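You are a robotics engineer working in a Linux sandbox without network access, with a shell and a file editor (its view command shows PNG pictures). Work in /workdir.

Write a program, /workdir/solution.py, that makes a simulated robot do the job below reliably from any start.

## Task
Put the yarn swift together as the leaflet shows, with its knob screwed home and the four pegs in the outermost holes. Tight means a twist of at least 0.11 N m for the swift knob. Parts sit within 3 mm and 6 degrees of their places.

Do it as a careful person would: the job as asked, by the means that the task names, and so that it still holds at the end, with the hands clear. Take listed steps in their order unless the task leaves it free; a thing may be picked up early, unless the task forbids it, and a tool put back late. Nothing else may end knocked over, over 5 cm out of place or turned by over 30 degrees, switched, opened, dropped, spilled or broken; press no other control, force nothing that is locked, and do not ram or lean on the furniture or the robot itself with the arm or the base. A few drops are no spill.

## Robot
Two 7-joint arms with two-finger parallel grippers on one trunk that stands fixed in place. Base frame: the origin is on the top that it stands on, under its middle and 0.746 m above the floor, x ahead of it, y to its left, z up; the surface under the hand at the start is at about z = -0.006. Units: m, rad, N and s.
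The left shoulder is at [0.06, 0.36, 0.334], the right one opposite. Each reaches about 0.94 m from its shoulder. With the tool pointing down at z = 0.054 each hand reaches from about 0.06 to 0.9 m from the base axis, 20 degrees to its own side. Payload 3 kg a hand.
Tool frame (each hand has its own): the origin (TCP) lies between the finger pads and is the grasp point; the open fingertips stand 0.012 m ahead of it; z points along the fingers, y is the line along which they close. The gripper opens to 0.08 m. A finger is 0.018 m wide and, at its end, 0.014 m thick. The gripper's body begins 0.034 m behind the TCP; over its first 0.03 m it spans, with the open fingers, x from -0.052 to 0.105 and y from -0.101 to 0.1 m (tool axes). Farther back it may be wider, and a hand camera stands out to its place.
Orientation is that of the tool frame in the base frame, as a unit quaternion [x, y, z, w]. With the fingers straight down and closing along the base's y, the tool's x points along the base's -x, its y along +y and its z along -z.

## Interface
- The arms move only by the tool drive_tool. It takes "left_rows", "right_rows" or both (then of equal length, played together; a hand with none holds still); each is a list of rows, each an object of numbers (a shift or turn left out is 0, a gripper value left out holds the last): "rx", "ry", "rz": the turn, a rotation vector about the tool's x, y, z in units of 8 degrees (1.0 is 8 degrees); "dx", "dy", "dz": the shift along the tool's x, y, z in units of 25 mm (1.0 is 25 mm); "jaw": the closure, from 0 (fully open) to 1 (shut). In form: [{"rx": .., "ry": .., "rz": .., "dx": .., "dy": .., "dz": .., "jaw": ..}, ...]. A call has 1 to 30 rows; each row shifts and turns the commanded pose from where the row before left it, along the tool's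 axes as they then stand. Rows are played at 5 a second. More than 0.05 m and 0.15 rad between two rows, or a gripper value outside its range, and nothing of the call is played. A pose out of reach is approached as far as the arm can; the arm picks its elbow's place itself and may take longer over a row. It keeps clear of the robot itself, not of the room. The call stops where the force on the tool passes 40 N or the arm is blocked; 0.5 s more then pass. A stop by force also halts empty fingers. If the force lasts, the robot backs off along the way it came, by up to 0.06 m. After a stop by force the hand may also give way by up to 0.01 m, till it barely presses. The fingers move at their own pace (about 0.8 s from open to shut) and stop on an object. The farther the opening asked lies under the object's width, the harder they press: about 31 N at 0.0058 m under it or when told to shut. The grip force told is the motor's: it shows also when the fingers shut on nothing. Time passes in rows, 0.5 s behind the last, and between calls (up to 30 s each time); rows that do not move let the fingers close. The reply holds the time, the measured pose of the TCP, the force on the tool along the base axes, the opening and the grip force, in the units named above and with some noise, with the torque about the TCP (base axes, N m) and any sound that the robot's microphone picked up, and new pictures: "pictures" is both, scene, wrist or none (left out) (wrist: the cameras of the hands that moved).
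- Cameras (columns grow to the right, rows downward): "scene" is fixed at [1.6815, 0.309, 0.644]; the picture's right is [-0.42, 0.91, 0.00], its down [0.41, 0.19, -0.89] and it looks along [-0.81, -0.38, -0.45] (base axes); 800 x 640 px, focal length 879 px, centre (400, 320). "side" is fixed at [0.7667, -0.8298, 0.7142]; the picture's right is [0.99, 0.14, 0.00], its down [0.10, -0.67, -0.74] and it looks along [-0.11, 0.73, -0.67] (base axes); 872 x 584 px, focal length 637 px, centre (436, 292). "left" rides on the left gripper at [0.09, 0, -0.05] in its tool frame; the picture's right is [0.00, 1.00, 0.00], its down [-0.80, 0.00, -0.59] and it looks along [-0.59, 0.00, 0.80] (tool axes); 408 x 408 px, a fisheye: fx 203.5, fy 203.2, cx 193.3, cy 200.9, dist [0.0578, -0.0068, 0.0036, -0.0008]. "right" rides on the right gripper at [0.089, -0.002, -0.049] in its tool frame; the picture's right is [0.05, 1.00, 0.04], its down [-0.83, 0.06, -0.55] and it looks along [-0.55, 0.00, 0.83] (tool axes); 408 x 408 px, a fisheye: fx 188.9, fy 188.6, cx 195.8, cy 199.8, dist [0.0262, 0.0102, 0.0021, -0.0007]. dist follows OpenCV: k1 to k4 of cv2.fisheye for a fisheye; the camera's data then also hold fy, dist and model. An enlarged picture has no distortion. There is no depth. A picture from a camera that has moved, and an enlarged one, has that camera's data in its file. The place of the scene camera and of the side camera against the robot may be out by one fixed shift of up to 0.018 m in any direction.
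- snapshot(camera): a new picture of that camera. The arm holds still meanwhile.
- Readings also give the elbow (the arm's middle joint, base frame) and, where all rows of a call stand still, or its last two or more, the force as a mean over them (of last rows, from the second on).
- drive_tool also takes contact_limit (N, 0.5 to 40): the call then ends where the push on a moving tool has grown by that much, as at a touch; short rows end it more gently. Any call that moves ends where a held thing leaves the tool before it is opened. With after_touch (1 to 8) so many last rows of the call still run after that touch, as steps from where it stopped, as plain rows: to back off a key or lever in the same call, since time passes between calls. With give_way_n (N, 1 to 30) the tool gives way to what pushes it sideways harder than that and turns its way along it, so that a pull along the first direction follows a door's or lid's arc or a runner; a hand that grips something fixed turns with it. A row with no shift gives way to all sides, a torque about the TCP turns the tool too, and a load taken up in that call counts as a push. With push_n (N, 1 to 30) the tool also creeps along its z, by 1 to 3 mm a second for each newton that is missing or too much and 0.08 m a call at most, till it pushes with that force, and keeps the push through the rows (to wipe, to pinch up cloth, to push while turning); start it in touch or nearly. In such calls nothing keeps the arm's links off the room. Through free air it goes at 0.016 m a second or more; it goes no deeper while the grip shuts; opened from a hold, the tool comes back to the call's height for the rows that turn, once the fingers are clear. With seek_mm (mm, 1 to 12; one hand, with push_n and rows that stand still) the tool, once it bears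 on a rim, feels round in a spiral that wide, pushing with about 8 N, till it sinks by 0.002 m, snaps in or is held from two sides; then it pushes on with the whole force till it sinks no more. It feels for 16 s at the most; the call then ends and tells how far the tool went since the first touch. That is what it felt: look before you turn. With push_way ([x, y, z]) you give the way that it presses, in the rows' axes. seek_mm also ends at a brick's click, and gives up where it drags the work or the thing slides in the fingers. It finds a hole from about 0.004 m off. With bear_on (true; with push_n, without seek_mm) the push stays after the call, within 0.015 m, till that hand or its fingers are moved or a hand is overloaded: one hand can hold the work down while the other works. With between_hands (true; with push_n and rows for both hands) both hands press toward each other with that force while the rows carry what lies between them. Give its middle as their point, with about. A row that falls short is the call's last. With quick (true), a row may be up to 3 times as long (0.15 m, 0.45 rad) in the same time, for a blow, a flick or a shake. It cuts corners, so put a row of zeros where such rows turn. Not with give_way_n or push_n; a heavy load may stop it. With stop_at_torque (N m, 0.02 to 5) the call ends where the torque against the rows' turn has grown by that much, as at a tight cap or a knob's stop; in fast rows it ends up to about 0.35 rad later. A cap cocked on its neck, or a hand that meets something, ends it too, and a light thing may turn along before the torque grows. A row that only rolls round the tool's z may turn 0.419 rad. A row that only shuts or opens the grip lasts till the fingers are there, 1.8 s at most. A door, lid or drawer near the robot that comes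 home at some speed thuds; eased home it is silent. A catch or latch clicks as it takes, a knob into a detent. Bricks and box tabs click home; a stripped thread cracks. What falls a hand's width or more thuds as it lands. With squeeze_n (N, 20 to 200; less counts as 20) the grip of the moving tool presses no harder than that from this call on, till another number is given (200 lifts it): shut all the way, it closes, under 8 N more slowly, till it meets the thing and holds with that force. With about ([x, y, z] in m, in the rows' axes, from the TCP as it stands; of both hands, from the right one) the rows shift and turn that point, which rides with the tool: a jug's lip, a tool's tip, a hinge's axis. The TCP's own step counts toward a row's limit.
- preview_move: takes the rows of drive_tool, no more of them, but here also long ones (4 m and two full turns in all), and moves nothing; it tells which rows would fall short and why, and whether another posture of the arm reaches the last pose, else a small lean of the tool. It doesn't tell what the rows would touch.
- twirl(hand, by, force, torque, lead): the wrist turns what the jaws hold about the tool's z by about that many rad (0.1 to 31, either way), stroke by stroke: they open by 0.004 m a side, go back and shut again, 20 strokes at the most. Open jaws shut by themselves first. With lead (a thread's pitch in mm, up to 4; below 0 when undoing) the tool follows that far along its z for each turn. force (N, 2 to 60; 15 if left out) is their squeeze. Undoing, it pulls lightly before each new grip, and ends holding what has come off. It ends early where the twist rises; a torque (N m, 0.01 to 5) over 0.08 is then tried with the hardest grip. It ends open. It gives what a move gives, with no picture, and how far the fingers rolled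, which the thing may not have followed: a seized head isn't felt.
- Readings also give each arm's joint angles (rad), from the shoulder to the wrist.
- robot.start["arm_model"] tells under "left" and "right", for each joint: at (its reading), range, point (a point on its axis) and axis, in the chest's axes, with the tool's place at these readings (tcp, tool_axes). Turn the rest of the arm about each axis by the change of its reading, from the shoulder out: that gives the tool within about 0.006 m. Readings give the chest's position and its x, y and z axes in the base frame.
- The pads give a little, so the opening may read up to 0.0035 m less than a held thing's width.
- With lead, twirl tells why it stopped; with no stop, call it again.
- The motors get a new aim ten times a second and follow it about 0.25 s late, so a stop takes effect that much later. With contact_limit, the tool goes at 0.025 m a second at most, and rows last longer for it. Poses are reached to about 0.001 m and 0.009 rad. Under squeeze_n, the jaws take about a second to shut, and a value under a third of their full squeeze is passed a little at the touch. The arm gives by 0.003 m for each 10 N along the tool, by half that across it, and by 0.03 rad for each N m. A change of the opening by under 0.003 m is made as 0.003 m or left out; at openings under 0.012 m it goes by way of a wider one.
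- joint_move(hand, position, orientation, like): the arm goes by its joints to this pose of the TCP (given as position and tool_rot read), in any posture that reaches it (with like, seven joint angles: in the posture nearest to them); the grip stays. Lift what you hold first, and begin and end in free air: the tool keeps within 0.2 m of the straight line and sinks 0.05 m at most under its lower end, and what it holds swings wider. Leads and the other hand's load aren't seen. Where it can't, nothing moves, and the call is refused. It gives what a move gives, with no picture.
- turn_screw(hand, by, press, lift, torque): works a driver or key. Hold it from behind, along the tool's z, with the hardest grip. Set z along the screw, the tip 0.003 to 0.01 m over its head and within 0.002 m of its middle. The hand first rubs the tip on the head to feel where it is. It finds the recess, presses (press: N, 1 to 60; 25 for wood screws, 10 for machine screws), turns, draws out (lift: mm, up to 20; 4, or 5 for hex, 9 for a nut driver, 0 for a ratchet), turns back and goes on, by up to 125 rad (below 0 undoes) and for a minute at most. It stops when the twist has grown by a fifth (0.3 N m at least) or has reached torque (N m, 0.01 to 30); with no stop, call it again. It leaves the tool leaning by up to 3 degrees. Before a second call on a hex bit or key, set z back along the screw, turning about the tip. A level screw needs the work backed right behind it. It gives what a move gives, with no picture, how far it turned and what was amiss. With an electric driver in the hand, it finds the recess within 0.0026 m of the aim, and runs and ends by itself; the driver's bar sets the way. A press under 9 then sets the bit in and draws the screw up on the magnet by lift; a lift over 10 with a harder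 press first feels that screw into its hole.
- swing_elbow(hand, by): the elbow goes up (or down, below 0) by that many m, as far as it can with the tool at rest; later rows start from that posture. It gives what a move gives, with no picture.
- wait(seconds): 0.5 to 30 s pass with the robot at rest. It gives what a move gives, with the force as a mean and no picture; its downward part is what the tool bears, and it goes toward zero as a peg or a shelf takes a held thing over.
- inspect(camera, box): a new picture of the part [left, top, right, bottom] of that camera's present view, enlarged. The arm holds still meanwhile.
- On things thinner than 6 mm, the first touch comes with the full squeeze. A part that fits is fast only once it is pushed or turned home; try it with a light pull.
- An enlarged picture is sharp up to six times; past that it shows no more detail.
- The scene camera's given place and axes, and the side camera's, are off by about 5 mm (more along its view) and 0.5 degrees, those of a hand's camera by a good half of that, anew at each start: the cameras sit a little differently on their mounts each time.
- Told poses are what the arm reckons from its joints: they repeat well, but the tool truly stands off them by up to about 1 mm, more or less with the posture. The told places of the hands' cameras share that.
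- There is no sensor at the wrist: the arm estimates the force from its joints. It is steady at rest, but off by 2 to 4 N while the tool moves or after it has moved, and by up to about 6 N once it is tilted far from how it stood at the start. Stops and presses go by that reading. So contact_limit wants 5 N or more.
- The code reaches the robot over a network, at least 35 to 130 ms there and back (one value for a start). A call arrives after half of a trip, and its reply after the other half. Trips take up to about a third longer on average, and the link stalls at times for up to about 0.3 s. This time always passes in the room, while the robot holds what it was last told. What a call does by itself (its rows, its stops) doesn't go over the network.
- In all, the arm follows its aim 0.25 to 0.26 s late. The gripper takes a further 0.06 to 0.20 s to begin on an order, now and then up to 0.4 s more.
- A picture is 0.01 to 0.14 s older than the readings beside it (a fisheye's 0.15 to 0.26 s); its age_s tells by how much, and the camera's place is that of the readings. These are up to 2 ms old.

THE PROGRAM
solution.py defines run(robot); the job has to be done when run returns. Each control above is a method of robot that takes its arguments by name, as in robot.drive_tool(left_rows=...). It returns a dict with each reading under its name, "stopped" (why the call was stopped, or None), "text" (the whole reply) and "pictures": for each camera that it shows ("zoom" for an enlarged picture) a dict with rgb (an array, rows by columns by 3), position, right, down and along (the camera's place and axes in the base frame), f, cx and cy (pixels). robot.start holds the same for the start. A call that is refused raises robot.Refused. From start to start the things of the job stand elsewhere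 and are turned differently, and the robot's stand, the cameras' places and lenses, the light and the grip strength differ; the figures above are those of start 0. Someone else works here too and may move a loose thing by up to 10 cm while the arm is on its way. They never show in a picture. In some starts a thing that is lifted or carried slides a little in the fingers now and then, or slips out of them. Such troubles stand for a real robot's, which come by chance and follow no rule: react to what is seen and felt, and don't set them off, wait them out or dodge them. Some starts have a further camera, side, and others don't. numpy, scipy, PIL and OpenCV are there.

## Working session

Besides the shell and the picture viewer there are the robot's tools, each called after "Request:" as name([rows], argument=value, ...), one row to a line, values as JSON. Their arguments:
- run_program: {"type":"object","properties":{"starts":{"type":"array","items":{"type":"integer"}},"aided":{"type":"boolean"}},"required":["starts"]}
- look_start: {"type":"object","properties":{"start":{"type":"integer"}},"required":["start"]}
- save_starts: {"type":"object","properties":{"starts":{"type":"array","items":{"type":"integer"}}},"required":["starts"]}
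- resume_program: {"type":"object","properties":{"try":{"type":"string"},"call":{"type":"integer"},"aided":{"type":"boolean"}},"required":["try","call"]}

Start 0 reads:
time_s: 0.0
left_position: [0.6121, 0.0883, 0.3166]
left_tool_rot: [0.0, 1.0, 0.0, 0.0]
left_wrist_force: [0.0, 0.0, 0.0]
left_moment: [0.0, 0.0, 0.0]
left_finger_gap: 0.0802
left_grasp_force: 0.1
left_joint angles: [0.351, 0.215, 0.115, 1.829, -0.028, 1.098, 0.475]
left_elbow: [0.195, 0.3001, 0.6248]
right_position: [0.4769, -0.3308, 0.2748]
right_tool_rot: [0.0, 1.0, 0.0, 0.0]
right_wrist_force: [0.0, 0.0, 0.0]
right_moment: [0.0, 0.0, 0.0]
right_finger_gap: 0.0802
right_grasp_force: 0.0
right_joint angles: [-0.007, -0.318, 0.077, 2.569, 0.03, 0.888, 0.045]
right_elbow: [0.0399, -0.354, 0.6601]
chest position: [-0.0001, 0.0001, 0.3341]
chest axes: [[1.0, 0.0, 0.0], [0.0, 1.0, 0.0], [0.0, 0.0, 1.0]]
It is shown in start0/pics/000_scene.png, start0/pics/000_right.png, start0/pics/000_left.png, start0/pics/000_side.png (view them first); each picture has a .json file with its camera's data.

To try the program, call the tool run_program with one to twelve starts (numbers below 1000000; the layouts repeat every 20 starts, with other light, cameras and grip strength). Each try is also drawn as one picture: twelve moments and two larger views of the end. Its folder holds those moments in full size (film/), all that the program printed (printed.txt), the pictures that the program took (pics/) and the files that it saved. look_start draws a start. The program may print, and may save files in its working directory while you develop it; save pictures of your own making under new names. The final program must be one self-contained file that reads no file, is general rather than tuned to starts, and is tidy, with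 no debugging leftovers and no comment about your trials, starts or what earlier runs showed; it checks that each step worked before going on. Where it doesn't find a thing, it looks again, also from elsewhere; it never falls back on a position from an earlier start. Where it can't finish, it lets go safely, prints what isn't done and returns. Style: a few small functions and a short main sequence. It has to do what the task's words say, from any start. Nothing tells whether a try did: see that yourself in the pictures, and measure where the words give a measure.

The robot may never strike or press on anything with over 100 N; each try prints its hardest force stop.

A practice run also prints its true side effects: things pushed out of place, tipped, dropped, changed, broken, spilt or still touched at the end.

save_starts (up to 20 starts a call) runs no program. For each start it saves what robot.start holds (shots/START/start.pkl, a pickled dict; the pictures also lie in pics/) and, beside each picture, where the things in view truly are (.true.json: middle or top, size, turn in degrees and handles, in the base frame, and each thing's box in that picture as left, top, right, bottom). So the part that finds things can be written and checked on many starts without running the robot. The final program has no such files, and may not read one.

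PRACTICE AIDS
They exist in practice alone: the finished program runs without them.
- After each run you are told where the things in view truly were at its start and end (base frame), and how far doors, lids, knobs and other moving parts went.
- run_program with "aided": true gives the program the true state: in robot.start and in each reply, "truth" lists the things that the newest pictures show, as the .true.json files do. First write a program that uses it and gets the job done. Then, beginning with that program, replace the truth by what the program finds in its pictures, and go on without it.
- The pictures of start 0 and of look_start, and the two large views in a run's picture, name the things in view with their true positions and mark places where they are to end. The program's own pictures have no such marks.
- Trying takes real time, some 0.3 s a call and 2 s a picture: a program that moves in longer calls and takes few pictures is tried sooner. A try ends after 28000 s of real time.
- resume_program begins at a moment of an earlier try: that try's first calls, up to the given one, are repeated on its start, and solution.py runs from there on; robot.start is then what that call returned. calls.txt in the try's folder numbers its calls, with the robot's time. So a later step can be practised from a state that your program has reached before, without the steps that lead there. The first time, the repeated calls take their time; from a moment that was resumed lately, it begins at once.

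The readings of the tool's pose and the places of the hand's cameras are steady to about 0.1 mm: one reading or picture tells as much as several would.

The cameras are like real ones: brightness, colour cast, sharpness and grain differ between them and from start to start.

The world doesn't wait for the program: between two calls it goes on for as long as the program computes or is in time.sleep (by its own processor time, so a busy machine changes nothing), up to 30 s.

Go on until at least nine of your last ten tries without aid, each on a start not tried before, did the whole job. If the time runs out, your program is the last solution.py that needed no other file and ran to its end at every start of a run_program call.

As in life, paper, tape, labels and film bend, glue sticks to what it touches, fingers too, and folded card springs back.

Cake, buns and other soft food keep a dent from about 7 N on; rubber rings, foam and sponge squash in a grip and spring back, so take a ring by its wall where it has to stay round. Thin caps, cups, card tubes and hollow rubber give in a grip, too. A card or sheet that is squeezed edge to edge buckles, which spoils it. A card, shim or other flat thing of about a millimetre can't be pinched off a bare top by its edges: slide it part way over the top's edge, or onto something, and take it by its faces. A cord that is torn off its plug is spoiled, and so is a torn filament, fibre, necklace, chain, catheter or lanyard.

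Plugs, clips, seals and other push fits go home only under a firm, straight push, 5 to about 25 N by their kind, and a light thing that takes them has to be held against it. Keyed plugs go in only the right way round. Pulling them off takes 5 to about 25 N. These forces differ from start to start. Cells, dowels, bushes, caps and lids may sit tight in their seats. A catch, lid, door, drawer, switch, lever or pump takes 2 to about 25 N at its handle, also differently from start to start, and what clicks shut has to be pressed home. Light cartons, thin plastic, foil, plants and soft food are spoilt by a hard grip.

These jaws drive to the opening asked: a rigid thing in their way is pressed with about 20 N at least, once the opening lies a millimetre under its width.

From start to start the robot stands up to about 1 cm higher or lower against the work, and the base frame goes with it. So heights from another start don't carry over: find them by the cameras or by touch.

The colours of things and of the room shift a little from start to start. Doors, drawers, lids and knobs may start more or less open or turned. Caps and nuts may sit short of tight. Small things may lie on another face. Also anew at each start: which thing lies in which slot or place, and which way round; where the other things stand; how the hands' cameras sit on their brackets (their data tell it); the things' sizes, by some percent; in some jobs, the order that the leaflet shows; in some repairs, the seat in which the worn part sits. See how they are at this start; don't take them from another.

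```bash
cd /workdir; ls -laR . | head -50; for f in start0/pics/*.json; do echo $f; cat $f; echo; done; nproc; free -g
```

```text
.:
total 16
drwxr-xr-x  4 agent agent 4096 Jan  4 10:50 .
drwxr-xr-x 22 root  root  4096 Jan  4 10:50 ..
drwxr-xr-x  2 agent agent 4096 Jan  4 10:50 pics
drwxr-xr-x  3 agent agent 4096 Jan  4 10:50 start0

./pics:
total 8
drwxr-xr-x 2 agent agent 4096 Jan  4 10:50 .
drwxr-xr-x 4 agent agent 4096 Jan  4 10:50 ..

./start0:
total 12
drwxr-xr-x 3 agent agent 4096 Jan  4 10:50 .
drwxr-xr-x 4 agent agent 4096 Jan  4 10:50 ..
drwxr-xr-x 2 agent agent 4096 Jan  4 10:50 pics

./start0/pics:
total 2140
drwxr-xr-x 2 agent agent   4096 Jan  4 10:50 .
drwxr-xr-x 3 agent agent   4096 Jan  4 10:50 ..
-rw-r--r-- 1 agent agent    272 Jan  1  1970 000_left.json
-rw-r--r-- 1 agent agent 245909 Jan  1  1970 000_left.png
-rw-r--r-- 1 agent agent    274 Jan  1  1970 000_right.json
-rw-r--r-- 1 agent agent 263151 Jan  1  1970 000_right.png
-rw-r--r-- 1 agent agent    193 Jan  1  1970 000_scene.json
-rw-r--r-- 1 agent agent 730382 Jan  1  1970 000_scene.png
-rw-r--r-- 1 agent agent    197 Jan  1  1970 000_side.json
-rw-r--r-- 1 agent agent 913466 Jan  1  1970 000_side.png
start0/pics/000_left.json
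{"position": [0.5216, 0.0882, 0.3672], "right": [-0.003, 1.0, -0.0008], "down": [0.8047, 0.0029, 0.5936], "along": [0.5937, 0.0011, -0.8047], "f": 203.5, "cx": 193.3, "cy": 200.9, "fy": 203.2, "dist": [0.0578, -0.0068, 0.0036, -0.0008], "model": "fisheye", "age_s": 0.231}
start0/pics/000_right.json
{"position": [0.3864, -0.3323, 0.3232], "right": [-0.045, 0.9982, -0.038], "down": [0.8307, 0.0586, 0.5537], "along": [0.5551, -0.0066, -0.8318], "f": 188.9, "cx": 195.8, "cy": 199.8, "fy": 188.6, "dist": [0.0262, 0.0102, 0.0021, -0.0007], "model": "fisheye", "age_s": 0.24}
start0/pics/000_scene.json
{"position": [1.6815, 0.309, 0.644], "right": [-0.4232, 0.906, 0.0], "down": [0.4088, 0.191, -0.8924], "along": [-0.8085, -0.3777, -0.4512], "f": 879.2, "cx": 400.0, "cy": 320.0, "age_s": 0.07}
start0/pics/000_side.json
{"position": [0.7667, -0.8298, 0.7142], "right": [0.9898, 0.1422, 0.0], "down": [0.0958, -0.667, -0.7389], "along": [-0.1051, 0.7314, -0.6738], "f": 637.4, "cx": 436.0, "cy": 292.0, "age_s": 0.095}
2
               total        used        free      shared  buff/cache   available
Mem:               3           0           3           0           0           3
Swap:              0           0           0
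```

View /workdir/start0/pics/000_scene.png

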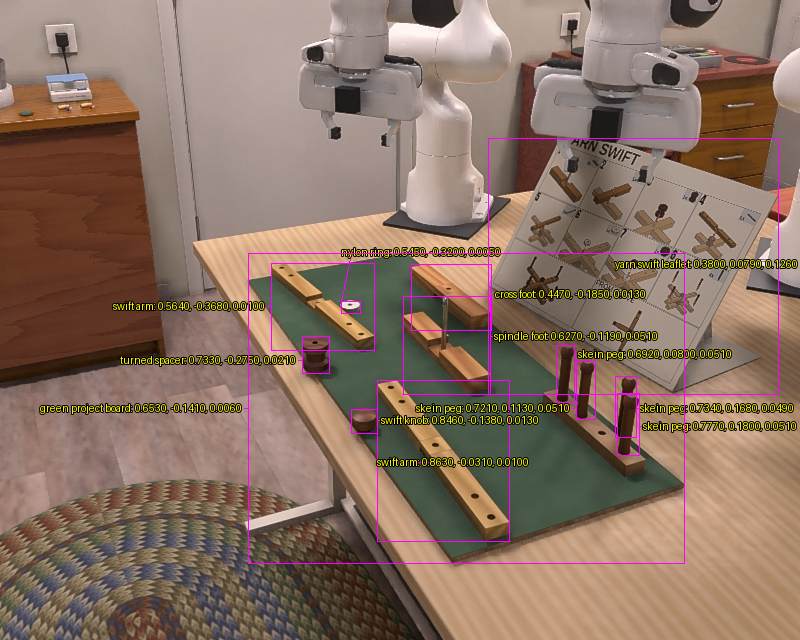

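View /workdir/start0/pics/000_side.png

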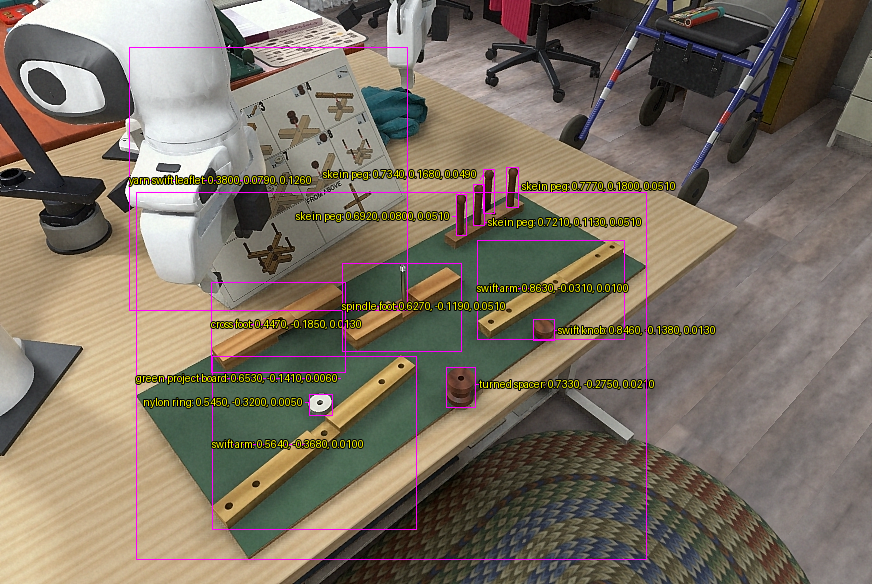

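View /workdir/start0/pics/000_left.png

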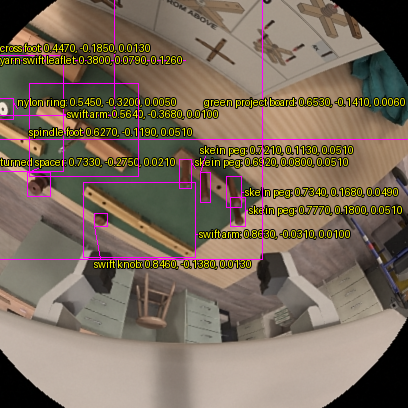

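View /workdir/start0/pics/000_right.png

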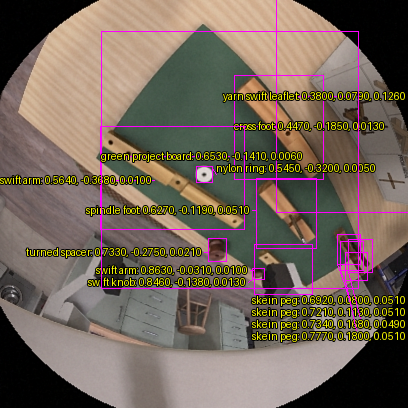

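Request:
save_starts(starts=[0,1,2,3,4,5,6,7,8,9])

```text
shots/0: start.pkl, pics/000_scene.true.json, pics/000_right.true.json, pics/000_left.true.json, pics/000_side.true.json
shots/1: start.pkl, pics/000_scene.true.json, pics/000_right.true.json, pics/000_left.true.json, pics/000_side.true.json
shots/2: start.pkl, pics/000_scene.true.json, pics/000_right.true.json, pics/000_left.true.json, pics/000_side.true.json
shots/3: start.pkl, pics/000_scene.true.json, pics/000_right.true.json, pics/000_left.true.json, pics/000_side.true.json
shots/4: start.pkl, pics/000_scene.true.json, pics/000_right.true.json, pics/000_left.true.json, pics/000_side.true.json
shots/5: start.pkl, pics/000_scene.true.json, pics/000_right.true.json, pics/000_left.true.json, pics/000_side.true.json
shots/6: start.pkl, pics/000_scene.true.json, pics/000_right.true.json, pics/000_left.true.json, pics/000_side.true.json
shots/7: start.pkl, pics/000_scene.true.json, pics/000_right.true.json, pics/000_left.true.json, pics/000_side.true.json
shots/8: start.pkl, pics/000_scene.true.json, pics/000_right.true.json, pics/000_left.true.json, pics/000_side.true.json
shots/9: start.pkl, pics/000_scene.true.json, pics/000_right.true.json, pics/000_left.true.json, pics/000_side.true.json
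```

```bash
cd /workdir; ls shots/*/pics | head -30; cat shots/0/pics/000_scene.true.json; python3 -c "
import pickle
d=pickle.load(open('shots/0/start.pkl','rb'))
for k,v in d.items():
    if k!='pictures': print(k,':',v)
for k,v in d['pictures'].items(): print(k,{a:(b if a!='rgb' else b.shape) for a,b in v.items()})
"; python3 -c "import cv2,scipy,numpy,sys;print(cv2.__version__,scipy.__version__,numpy.__version__,sys.version)"; pip list 2>/dev/null
```

```text
shots/0/pics:
000_left.json
000_left.png
000_left.true.json
000_right.json
000_right.png
000_right.true.json
000_scene.json
000_scene.png
000_scene.true.json
000_side.json
000_side.png
000_side.true.json

shots/1/pics:
000_left.json
000_left.png
000_left.true.json
000_right.json
000_right.png
000_right.true.json
000_scene.json
000_scene.png
000_scene.true.json
000_side.json
000_side.png
000_side.true.json

shots/2/pics:
000_left.json
{"time_s": 0.0, "things": [{"name": "cross foot", "centre": [0.447, -0.185, 0.013], "size": [0.214, 0.035, 0.023], "yaw": -129.0, "tilt": 0, "foot_top_z": [0.001, 0.025], "box": [411, 264, 491, 330]}, {"name": "turned spacer", "centre": [0.733, -0.275, 0.021], "size": [0.039, 0.037, 0.039], "yaw": -34.0, "tilt": 0, "foot_top_z": [0.001, 0.04], "box": [302, 336, 329, 373]}, {"name": "swift arm", "centre": [0.564, -0.368, 0.01], "size": [0.32, 0.029, 0.017], "yaw": -124.0, "tilt": 0, "foot_top_z": [0.001, 0.019], "box": [271, 263, 374, 350]}, {"name": "swift arm", "centre": [0.863, -0.031, 0.01], "size": [0.32, 0.029, 0.017], "yaw": -132.0, "tilt": 180, "foot_top_z": [0.001, 0.019], "box": [377, 380, 509, 541]}, {"name": "nylon ring", "centre": [0.545, -0.32, 0.005], "size": [0.031, 0.03, 0.008], "yaw": 88.0, "tilt": 0, "foot_top_z": [0.001, 0.009], "box": [341, 301, 360, 313]}, {"name":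 "skein peg", "centre": [0.692, 0.08, 0.051], "size": [0.017, 0.017, 0.095], "yaw": -75.0, "tilt": 0, "foot_top_z": [0.003, 0.098], "box": [556, 345, 574, 402]}, {"name": "skein peg", "centre": [0.721, 0.113, 0.051], "size": [0.017, 0.017, 0.095], "yaw": -178.0, "tilt": 0, "foot_top_z": [0.003, 0.098], "box": [576, 360, 595, 419]}, {"name": "skein peg", "centre": [0.734, 0.168, 0.049], "size": [0.017, 0.017, 0.095], "yaw": 22.0, "tilt": 0, "foot_top_z": [0.001, 0.097], "box": [615, 376, 636, 437]}, {"name": "skein peg", "centre": [0.777, 0.18, 0.051], "size": [0.017, 0.017, 0.095], "yaw": 50.0, "tilt": 0, "foot_top_z": [0.003, 0.098], "box": [617, 393, 639, 455]}, {"name": "swift knob", "centre": [0.846, -0.138, 0.013], "size": [0.033, 0.033, 0.022], "yaw": 166.0, "tilt": 0, "foot_top_z": [0.001, 0.024], "box": [351, 409, 377, 433]}, {"name": "yarn swift leaflet", "centre": [0.38, 0.079, 0.126], "size": [0.42, 0.193, 0.265], "yaw": 58.0, "tilt": 0, "foot_top_z": [-0.006, 0.259], "box": [488, 138, 778, 394]}, {"name": "spindle foot", "centre": [0.627, -0.119, 0.051], "size": [0.214, 0.035, 0.098], "yaw": 50.0, "tilt": 0, "foot_top_z": [0.001, 0.1], "box": [403, 296, 490, 394]}, {"name": "green project board", "centre": [0.653, -0.141, 0.006], "size": [0.777, 0.311, 0.025], "yaw": 50.0, "tilt": 0, "foot_top_z": [-0.006, 0.019], "box": [248, 253, 684, 563]}]}stopped : None
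text : time_s: 0.0
left_position: [0.6121, 0.0883, 0.3166]
left_tool_rot: [0.0, 1.0, 0.0, 0.0]
left_wrist_force: [0.0, 0.0, 0.0]
left_moment: [0.0, 0.0, 0.0]
left_finger_gap: 0.0802
left_grasp_force: 0.1
left_joint angles: [0.351, 0.215, 0.115, 1.829, -0.028, 1.098, 0.475]
left_elbow: [0.195, 0.3001, 0.6248]
right_position: [0.4769, -0.3308, 0.2748]
right_tool_rot: [0.0, 1.0, 0.0, 0.0]
right_wrist_force: [0.0, 0.0, 0.0]
right_moment: [0.0, 0.0, 0.0]
right_finger_gap: 0.0802
right_grasp_force: 0.0
right_joint angles: [-0.007, -0.318, 0.077, 2.569, 0.03, 0.888, 0.045]
right_elbow: [0.0399, -0.354, 0.6601]
chest position: [-0.0001, 0.0001, 0.3341]
chest axes: [[1.0, 0.0, 0.0], [0.0, 1.0, 0.0], [0.0, 0.0, 1.0]]
time_s : 0.0
left_position : [0.6121, 0.0883, 0.3166]
left_tool_rot : [0.0, 1.0, 0.0, 0.0]
left_wrist_force : [0.0, 0.0, 0.0]
left_moment : [0.0, 0.0, 0.0]
left_finger_gap : 0.0802
left_grasp_force : 0.1
left_joint angles : [0.351, 0.215, 0.115, 1.829, -0.028, 1.098, 0.475]
left_elbow : [0.195, 0.3001, 0.6248]
right_position : [0.4769, -0.3308, 0.2748]
right_tool_rot : [0.0, 1.0, 0.0, 0.0]
right_wrist_force : [0.0, 0.0, 0.0]
right_moment : [0.0, 0.0, 0.0]
right_finger_gap : 0.0802
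right_grasp_force : 0.0
right_joint angles : [-0.007, -0.318, 0.077, 2.569, 0.03, 0.888, 0.045]
right_elbow : [0.0399, -0.354, 0.6601]
chest position : [-0.0001, 0.0001, 0.3341]
chest axes : [[1.0, 0.0, 0.0], [0.0, 1.0, 0.0], [0.0, 0.0, 1.0]]
arm_model : {'left': {'at': [0.35081, 0.21555, 0.11502, 1.82998, -0.02775, 1.09711, 0.4756], 'range': [[-2.86234, 2.86234], [-1.72788, 1.72788], [-2.86234, 2.86234], [0.10472, 3.03687], [-2.86234, 2.86234], [-0.57596, 3.12414], [-3.64774, 2.07694]], 'point': [[0.06, 0.36, 0.0], [0.06, 0.36, 0.0], [0.1235, 0.3368, 0.3087], [0.1954, 0.3004, 0.2912], [0.5337, 0.1287, 0.1897], [0.5337, 0.1287, 0.1897], [0.612, 0.0883, 0.0827]], 'axis': [[0.0, 0.0, -1.0], [0.3436, 0.9391, 0.0], [-0.2008, 0.0735, -0.9769], [0.4466, 0.8944, -0.0245], [-0.7913, 0.4077, 0.4556], [0.458, 0.889, 0.0001], [-0.0006, 0.0002, 1.0]], 'slides': [False, False, False, False, False, False, False], 'tcp': [0.6121, 0.0883, -0.0173], 'tool_axes': [[-1.0, 0.0002, -0.0006], [0.0002, 1.0, -0.0002], [0.0006, -0.0002, -1.0]]}, 'right': {'at': [-0.00646, -0.3173, 0.07592, 2.56982, 0.03019, 0.88855, 0.04625], 'range': [[-2.86234, 2.86234], [-1.72788, 1.72788], [-2.86234, 2.86234], [0.10472, 3.03687], [-2.86234, 2.86234], [-0.57596, 3.12414], [-3.64774, 2.07694]], 'point': [[0.06, -0.36, 0.0], [0.06, -0.36, 0.0], [-0.0386, -0.3594, 0.3003], [0.0396, -0.3536, 0.3259], [0.3891, -0.3348, 0.1477], [0.3891, -0.3348, 0.1477], [0.477, -0.3307, 0.0407]], 'axis': [[0.0, 0.0, 1.0], [0.0065, 1.0, 0.0], [-0.3119, 0.002, 0.9501], [-0.0657, 0.9976, -0.0237], [0.7752, 0.0361, -0.6307], [-0.0466, 0.9989, -0.0002], [-0.0003, -0.0002, -1.0]], 'slides': [False, False, False, False, False, False, False], 'tcp': [0.477, -0.3308, -0.0593], 'tool_axes': [[-1.0, -0.0004, 0.0003], [-0.0004, 1.0, -0.0002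], [-0.0003, -0.0002, -1.0]]}}
scene {'position': array([1.6815, 0.309 , 0.644 ]), 'right': array([-0.4232,  0.906 ,  0.    ]), 'down': array([ 0.4088,  0.191 , -0.8924]), 'along': array([-0.8085, -0.3777, -0.4512]), 'f': 879.2, 'cx': 400.0, 'cy': 320.0, 'age_s': 0.07, 'rgb': (640, 800, 3)}
right {'position': array([ 0.3864, -0.3323,  0.3232]), 'right': array([-0.045 ,  0.9982, -0.038 ]), 'down': array([0.8307, 0.0586, 0.5537]), 'along': array([ 0.5551, -0.0066, -0.8318]), 'f': 188.9, 'cx': 195.8, 'cy': 199.8, 'fy': 188.6, 'dist': array([ 0.0262,  0.0102,  0.0021, -0.0007]), 'model': 'fisheye', 'age_s': 0.24, 'rgb': (408, 408, 3)}
left {'position': array([0.5216, 0.0882, 0.3672]), 'right': array([-3.e-03,  1.e+00, -8.e-04]), 'down': array([0.8047, 0.0029, 0.5936]), 'along': array([ 0.5937,  0.0011, -0.8047]), 'f': 203.5, 'cx': 193.3, 'cy': 200.9, 'fy': 203.2, 'dist': array([ 0.0578, -0.0068,  0.0036, -0.0008]), 'model': 'fisheye', 'age_s': 0.231, 'rgb': (408, 408, 3)}
side {'position': array([ 0.7667, -0.8298,  0.7142]), 'right': array([0.9898, 0.1422, 0.    ]), 'down': array([ 0.0958, -0.667 , -0.7389]), 'along': array([-0.1051,  0.7314, -0.6738]), 'f': 637.4, 'cx': 436.0, 'cy': 292.0, 'age_s': 0.095, 'rgb': (584, 872, 3)}
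4.12.0 1.16.1 2.3.5 3.13.15 (main, Aug  5 2026, 12:25:43) [GCC 15.3.0]
```

Request:
save_starts(starts=[10,11,12,13,14,15,16,17,18,19])

```text
shots/10: start.pkl, pics/000_scene.true.json, pics/000_right.true.json, pics/000_left.true.json, pics/000_side.true.json
shots/11: start.pkl, pics/000_scene.true.json, pics/000_right.true.json, pics/000_left.true.json, pics/000_side.true.json
shots/12: start.pkl, pics/000_scene.true.json, pics/000_right.true.json, pics/000_left.true.json, pics/000_side.true.json
shots/13: start.pkl, pics/000_scene.true.json, pics/000_right.true.json, pics/000_left.true.json, pics/000_side.true.json
shots/14: start.pkl, pics/000_scene.true.json, pics/000_right.true.json, pics/000_left.true.json, pics/000_side.true.json
shots/15: start.pkl, pics/000_scene.true.json, pics/000_right.true.json, pics/000_left.true.json, pics/000_side.true.json
shots/16: start.pkl, pics/000_scene.true.json, pics/000_right.true.json, pics/000_left.true.json, pics/000_side.true.json
shots/17: start.pkl, pics/000_scene.true.json, pics/000_right.true.json, pics/000_left.true.json, pics/000_side.true.json
shots/18: start.pkl, pics/000_scene.true.json, pics/000_right.true.json, pics/000_left.true.json, pics/000_side.true.json
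shots/19: start.pkl, pics/000_scene.true.json, pics/000_right.true.json, pics/000_left.true.json, pics/000_side.true.json
```

```bash
cd /workdir; mkdir -p v; python3 -c "
import cv2
im=cv2.imread('shots/0/pics/000_scene.png')
cv2.imwrite('v/a.png',cv2.resize(im[130:400,480:790],None,fx=4,fy=4,interpolation=cv2.INTER_CUBIC))
"
```

```text
(no output)
```

View /workdir/v/a.png

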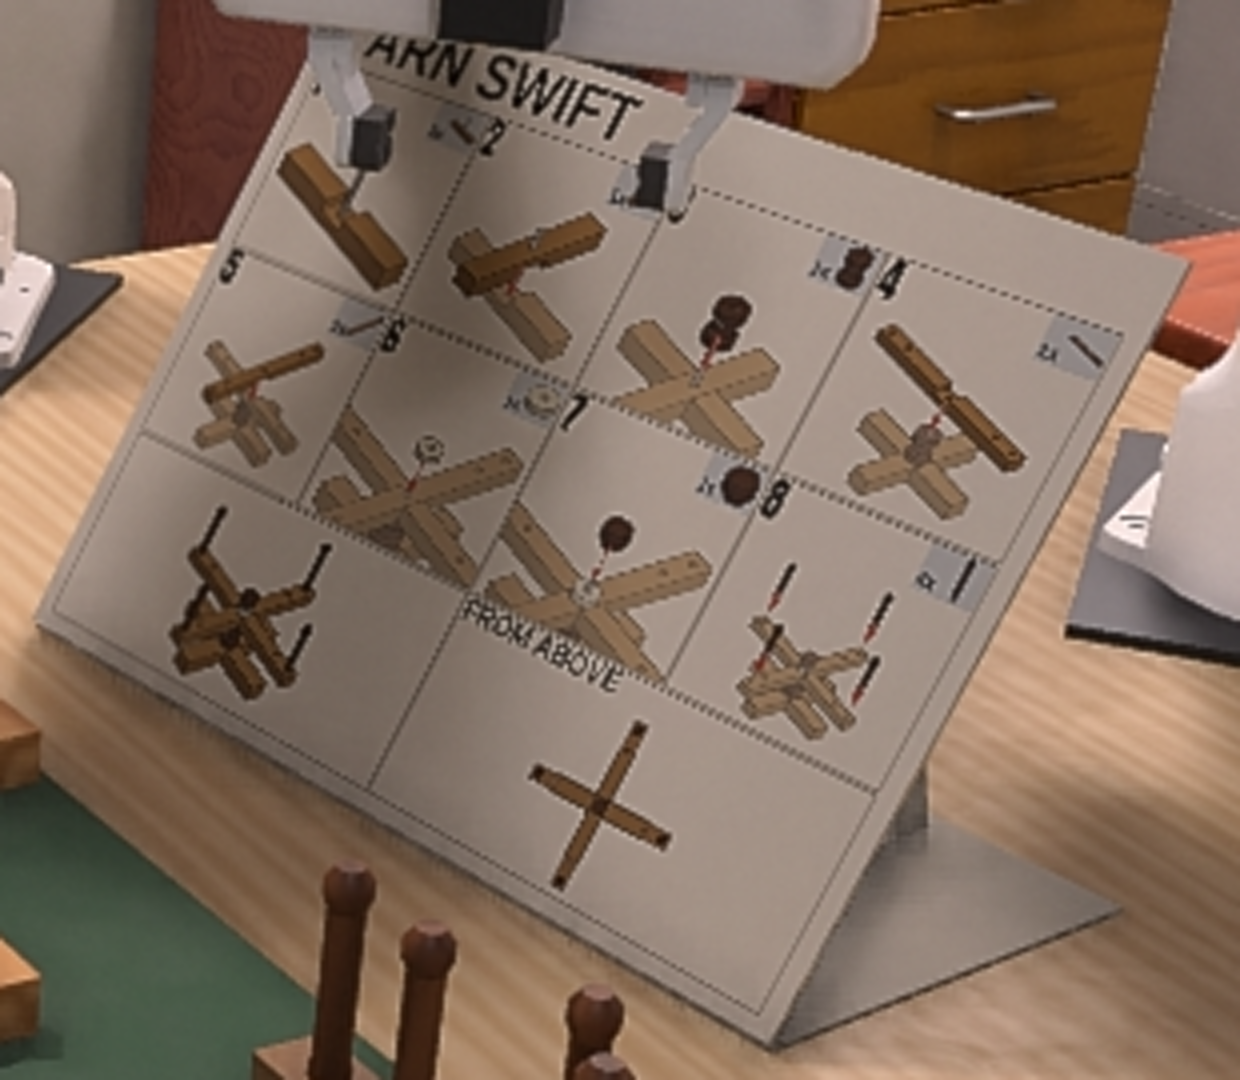

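```bash
cd /workdir; cat > mont.py <<'E'
import cv2,sys,numpy as np
def mont(files,out,cols,w):
    ims=[]
    for f in files:
        im=cv2.imread(f) if isinstance(f,str) else f
        if im is None: continue
        im=cv2.resize(im,(w,int(im.shape[0]*w/im.shape[1])),interpolation=cv2.INTER_AREA if w<im.shape[1] else cv2.INTER_CUBIC)
        if isinstance(f,str): cv2.putText(im,f[-26:],(3,14),0,0.45,(0,255,255),1)
        ims.append(im)
    h=max(i.shape[0] for i in ims)
    rows=(len(ims)+cols-1)//cols
    M=np.zeros((rows*h,cols*w,3),np.uint8)
    for k,i in enumerate(ims): M[k//cols*h:k//cols*h+i.shape[0],k%cols*w:k%cols*w+w]=i
    cv2.imwrite(out,M)
if __name__=='__main__':
    mont(sys.argv[4:],sys.argv[1],int(sys.argv[2]),int(sys.argv[3]))
E
python3 mont.py v/a.png 3 620 shots/{1,2,3,4,5,6,7,8,9}/pics/000_scene.png
python3 mont.py v/b.png 3 620 shots/{10,11,12,13,14,15,16,17,18}/pics/000_scene.png
python3 -c "
import pickle,json,glob
for s in range(20):
    d=pickle.load(open(f'shots/{s}/start.pkl','rb'))
    T={}
    for f in glob.glob(f'shots/{s}/pics/*.true.json'):
        for t in json.load(open(f))['things']: T[(t['name'],tuple(t['centre']))]=t
    print(s,list(d['pictures']),d['left_position'],d['right_position'],d['pictures']['scene']['position'],d['chest position'])
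    print('   ',' | '.join(f\"{t['name'].split()[-1] if 'foot' not in t['name'] else t['name'][:5]} {t['centre'][0]:.2f},{t['centre'][1]:.2f} y{t['yaw']:.0f} t{t['tilt']}\" for k,t in sorted(T.items()) if 'peg' not in t['name']))
"
```

```text
0 ['scene', 'right', 'left', 'side'] [0.6121, 0.0883, 0.3166] [0.4769, -0.3308, 0.2748] [1.6815 0.309  0.644 ] [-0.0001, 0.0001, 0.3341]
    cross 0.45,-0.18 y-129 t0 | board 0.65,-0.14 y50 t0 | ring 0.55,-0.32 y88 t0 | spind 0.63,-0.12 y50 t0 | arm 0.56,-0.37 y-124 t0 | arm 0.86,-0.03 y-132 t180 | knob 0.85,-0.14 y166 t0 | spacer 0.73,-0.28 y-34 t0 | leaflet 0.38,0.08 y58 t0
1 ['scene', 'right', 'left', 'side'] [0.6409, 0.0829, 0.2943] [0.5082, -0.3835, 0.2858] [1.0682 0.6797 0.4911] [0.0001, 0.0001, 0.334]
    cross 0.53,-0.37 y77 t0 | board 0.77,-0.10 y78 t0 | ring 0.71,-0.35 y56 t0 | spind 0.73,-0.10 y78 t0 | arm 0.82,-0.39 y-103 t0 | arm 0.91,0.10 y-91 t180 | knob 0.81,-0.02 y155 t0 | spacer 0.75,-0.31 y-99 t0 | leaflet 0.39,-0.12 y88 t0
2 ['scene', 'right', 'left', 'side'] [0.526, 0.0863, 0.3514] [0.516, -0.4305, 0.2591] [1.4182 0.1948 0.3199] [0.0, -0.0, 0.334]
    cross 0.38,-0.22 y-155 t5 | board 0.65,-0.16 y53 t0 | ring 0.42,-0.39 y129 t0 | spind 0.62,-0.14 y53 t0 | arm 0.54,-0.37 y42 t0 | arm 0.86,-0.04 y55 t180 | knob 0.74,-0.03 y-53 t0 | spacer 0.70,-0.28 y148 t0 | leaflet 0.28,-0.01 y56 t0
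3 ['scene', 'right', 'left', 'side'] [0.549, 0.1082, 0.2516] [0.5037, -0.366, 0.2917] [ 0.7008 -0.9909  0.3776] [0.0001, 0.0, 0.3341]
    cross 0.36,-0.20 y45 t0 | board 0.55,-0.15 y59 t0 | ring 0.38,-0.46 y42 t0 | spind 0.52,-0.13 y59 t0 | arm 0.50,-0.39 y-112 t0 | arm 0.73,-0.02 y-115 t180 | knob 0.61,-0.08 y109 t0 | spacer 0.58,-0.35 y52 t0 | leaflet 0.23,0.05 y64 t0
4 ['scene', 'right', 'left', 'side'] [0.6846, 0.1298, 0.279] [0.5318, -0.3324, 0.2467] [ 0.7837 -1.0019  0.3044] [-0.0001, 0.0001, 0.3338]
    cross 0.49,-0.16 y-105 t0 | board 0.66,-0.08 y60 t0 | ring 0.70,-0.35 y124 t0 | spind 0.63,-0.06 y60 t0 | arm 0.48,-0.36 y-164 t0 | arm 0.84,0.04 y-109 t180 | knob 0.70,0.10 y173 t0 | spacer 0.74,-0.28 y-97 t14 | leaflet 0.31,0.08 y76 t0
5 ['scene', 'right', 'left', 'side'] [0.6428, 0.2109, 0.3464] [0.454, -0.265, 0.2494] [1.2787 0.4463 0.3192] [0.0001, -0.0001, 0.3339]
    cross 0.51,-0.01 y-171 t4 | board 0.66,-0.10 y52 t0 | ring 0.43,-0.36 y114 t0 | spind 0.63,-0.08 y52 t0 | arm 0.57,-0.32 y-129 t0 | arm 0.84,0.01 y-129 t180 | knob 0.81,0.07 y118 t0 | spacer 0.58,-0.40 y-175 t0 | leaflet 0.30,0.06 y52 t0
6 ['scene', 'right', 'left', 'side'] [0.5981, 0.0819, 0.3241] [0.4897, -0.4603, 0.2915] [ 0.8413 -0.9859  0.4914] [0.0001, -0.0, 0.334]
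    cross 0.43,-0.23 y-146 t0 | board 0.66,-0.18 y50 t0 | ring 0.42,-0.43 y166 t0 | spind 0.63,-0.16 y50 t0 | arm 0.69,-0.37 y-127 t0 | arm 0.87,-0.08 y-123 t180 | knob 0.77,-0.05 y-50 t0 | spacer 0.45,-0.48 y-96 t0 | leaflet 0.31,-0.01 y61 t0
7 ['scene', 'right', 'left', 'side'] [0.6599, 0.1585, 0.2687] [0.5193, -0.2705, 0.2709] [1.4172 0.0548 0.5117] [-0.0, 0.0, 0.334]
    cross 0.40,-0.12 y63 t7 | board 0.64,-0.10 y53 t0 | ring 0.48,-0.35 y-153 t0 | spind 0.61,-0.08 y53 t0 | arm 0.58,-0.32 y-129 t0 | arm 0.83,0.00 y-127 t180 | knob 0.70,0.04 y138 t0 | spacer 0.72,-0.25 y123 t0 | leaflet 0.30,0.06 y56 t0
8 ['scene', 'right', 'left', 'side'] [0.6, 0.2018, 0.2583] [0.5668, -0.2976, 0.269] [1.5756 0.4547 0.6178] [-0.0001, 0.0, 0.3341]
    cross 0.33,-0.10 y23 t0 | board 0.56,-0.07 y50 t0 | ring 0.51,-0.28 y47 t0 | spind 0.54,-0.05 y50 t0 | arm 0.64,-0.21 y-127 t0 | arm 0.78,0.04 y-136 t180 | knob 0.73,0.08 y147 t0 | spacer 0.31,-0.31 y-101 t0 | leaflet 0.30,0.18 y44 t0
9 ['scene', 'right', 'left', 'side'] [0.6223, 0.1698, 0.2546] [0.4449, -0.306, 0.2486] [1.8652 0.0971 0.3531] [-0.0, -0.0, 0.3337]
    cross 0.33,-0.19 y-152 t5 | board 0.64,-0.12 y49 t0 | ring 0.45,-0.38 y4 t0 | spind 0.61,-0.10 y49 t0 | arm 0.64,-0.32 y-125 t0 | arm 0.84,-0.01 y-135 t180 | knob 0.73,-0.04 y-12 t0 | spacer 0.42,-0.34 y-160 t0 | leaflet 0.33,0.10 y48 t0
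10 ['scene', 'right', 'left', 'side'] [0.6147, 0.1475, 0.2834] [0.4708, -0.3089, 0.2605] [1.816  0.0308 0.508 ] [0.0001, 0.0002, 0.334]
    cross 0.36,-0.24 y-158 t6 | board 0.65,-0.16 y48 t0 | ring 0.43,-0.45 y31 t0 | spind 0.62,-0.14 y48 t0 | arm 0.66,-0.33 y46 t0 | arm 0.84,-0.06 y-135 t180 | knob 0.75,0.00 y-117 t0 | spacer 0.50,-0.38 y91 t0 | leaflet 0.34,0.03 y47 t0
11 ['scene', 'right', 'left', 'side'] [0.5235, 0.1968, 0.2566] [0.6171, -0.2732, 0.3246] [1.4993 0.0804 0.3687] [0.0, -0.0001, 0.334]Traceback (most recent call last):
  File "<string>", line 9, in <module>
    print('   ',' | '.join(f"{t['name'].split()[-1] if 'foot' not in t['name'] else t['name'][:5]} {t['centre'][0]:.2f},{t['centre'][1]:.2f} y{t['yaw']:.0f} t{t['tilt']}" for k,t in sorted(T.items()) if 'peg' not in t['name']))
                ~~~~~~~~~~^^^^^^^^^^^^^^^^^^^^^^^^^^^^^^^^^^^^^^^^^^^^^^^^^^^^^^^^^^^^^^^^^^^^^^^^^^^^^^^^^^^^^^^^^^^^^^^^^^^^^^^^^^^^^^^^^^^^^^^^^^^^^^^^^^^^^^^^^^^^^^^^^^^^^^^^^^^^^^^^^^^^^^^^^^^^^^^^^^^^^^^^^^^^^^^^^^^^^^^^
  File "<string>", line 9, in <genexpr>
    print('   ',' | '.join(f"{t['name'].split()[-1] if 'foot' not in t['name'] else t['name'][:5]} {t['centre'][0]:.2f},{t['centre'][1]:.2f} y{t['yaw']:.0f} t{t['tilt']}" for k,t in sorted(T.items()) if 'peg' not in t['name']))
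                                                                                                                                               ~^^^^^^^
KeyError: 'yaw'
```

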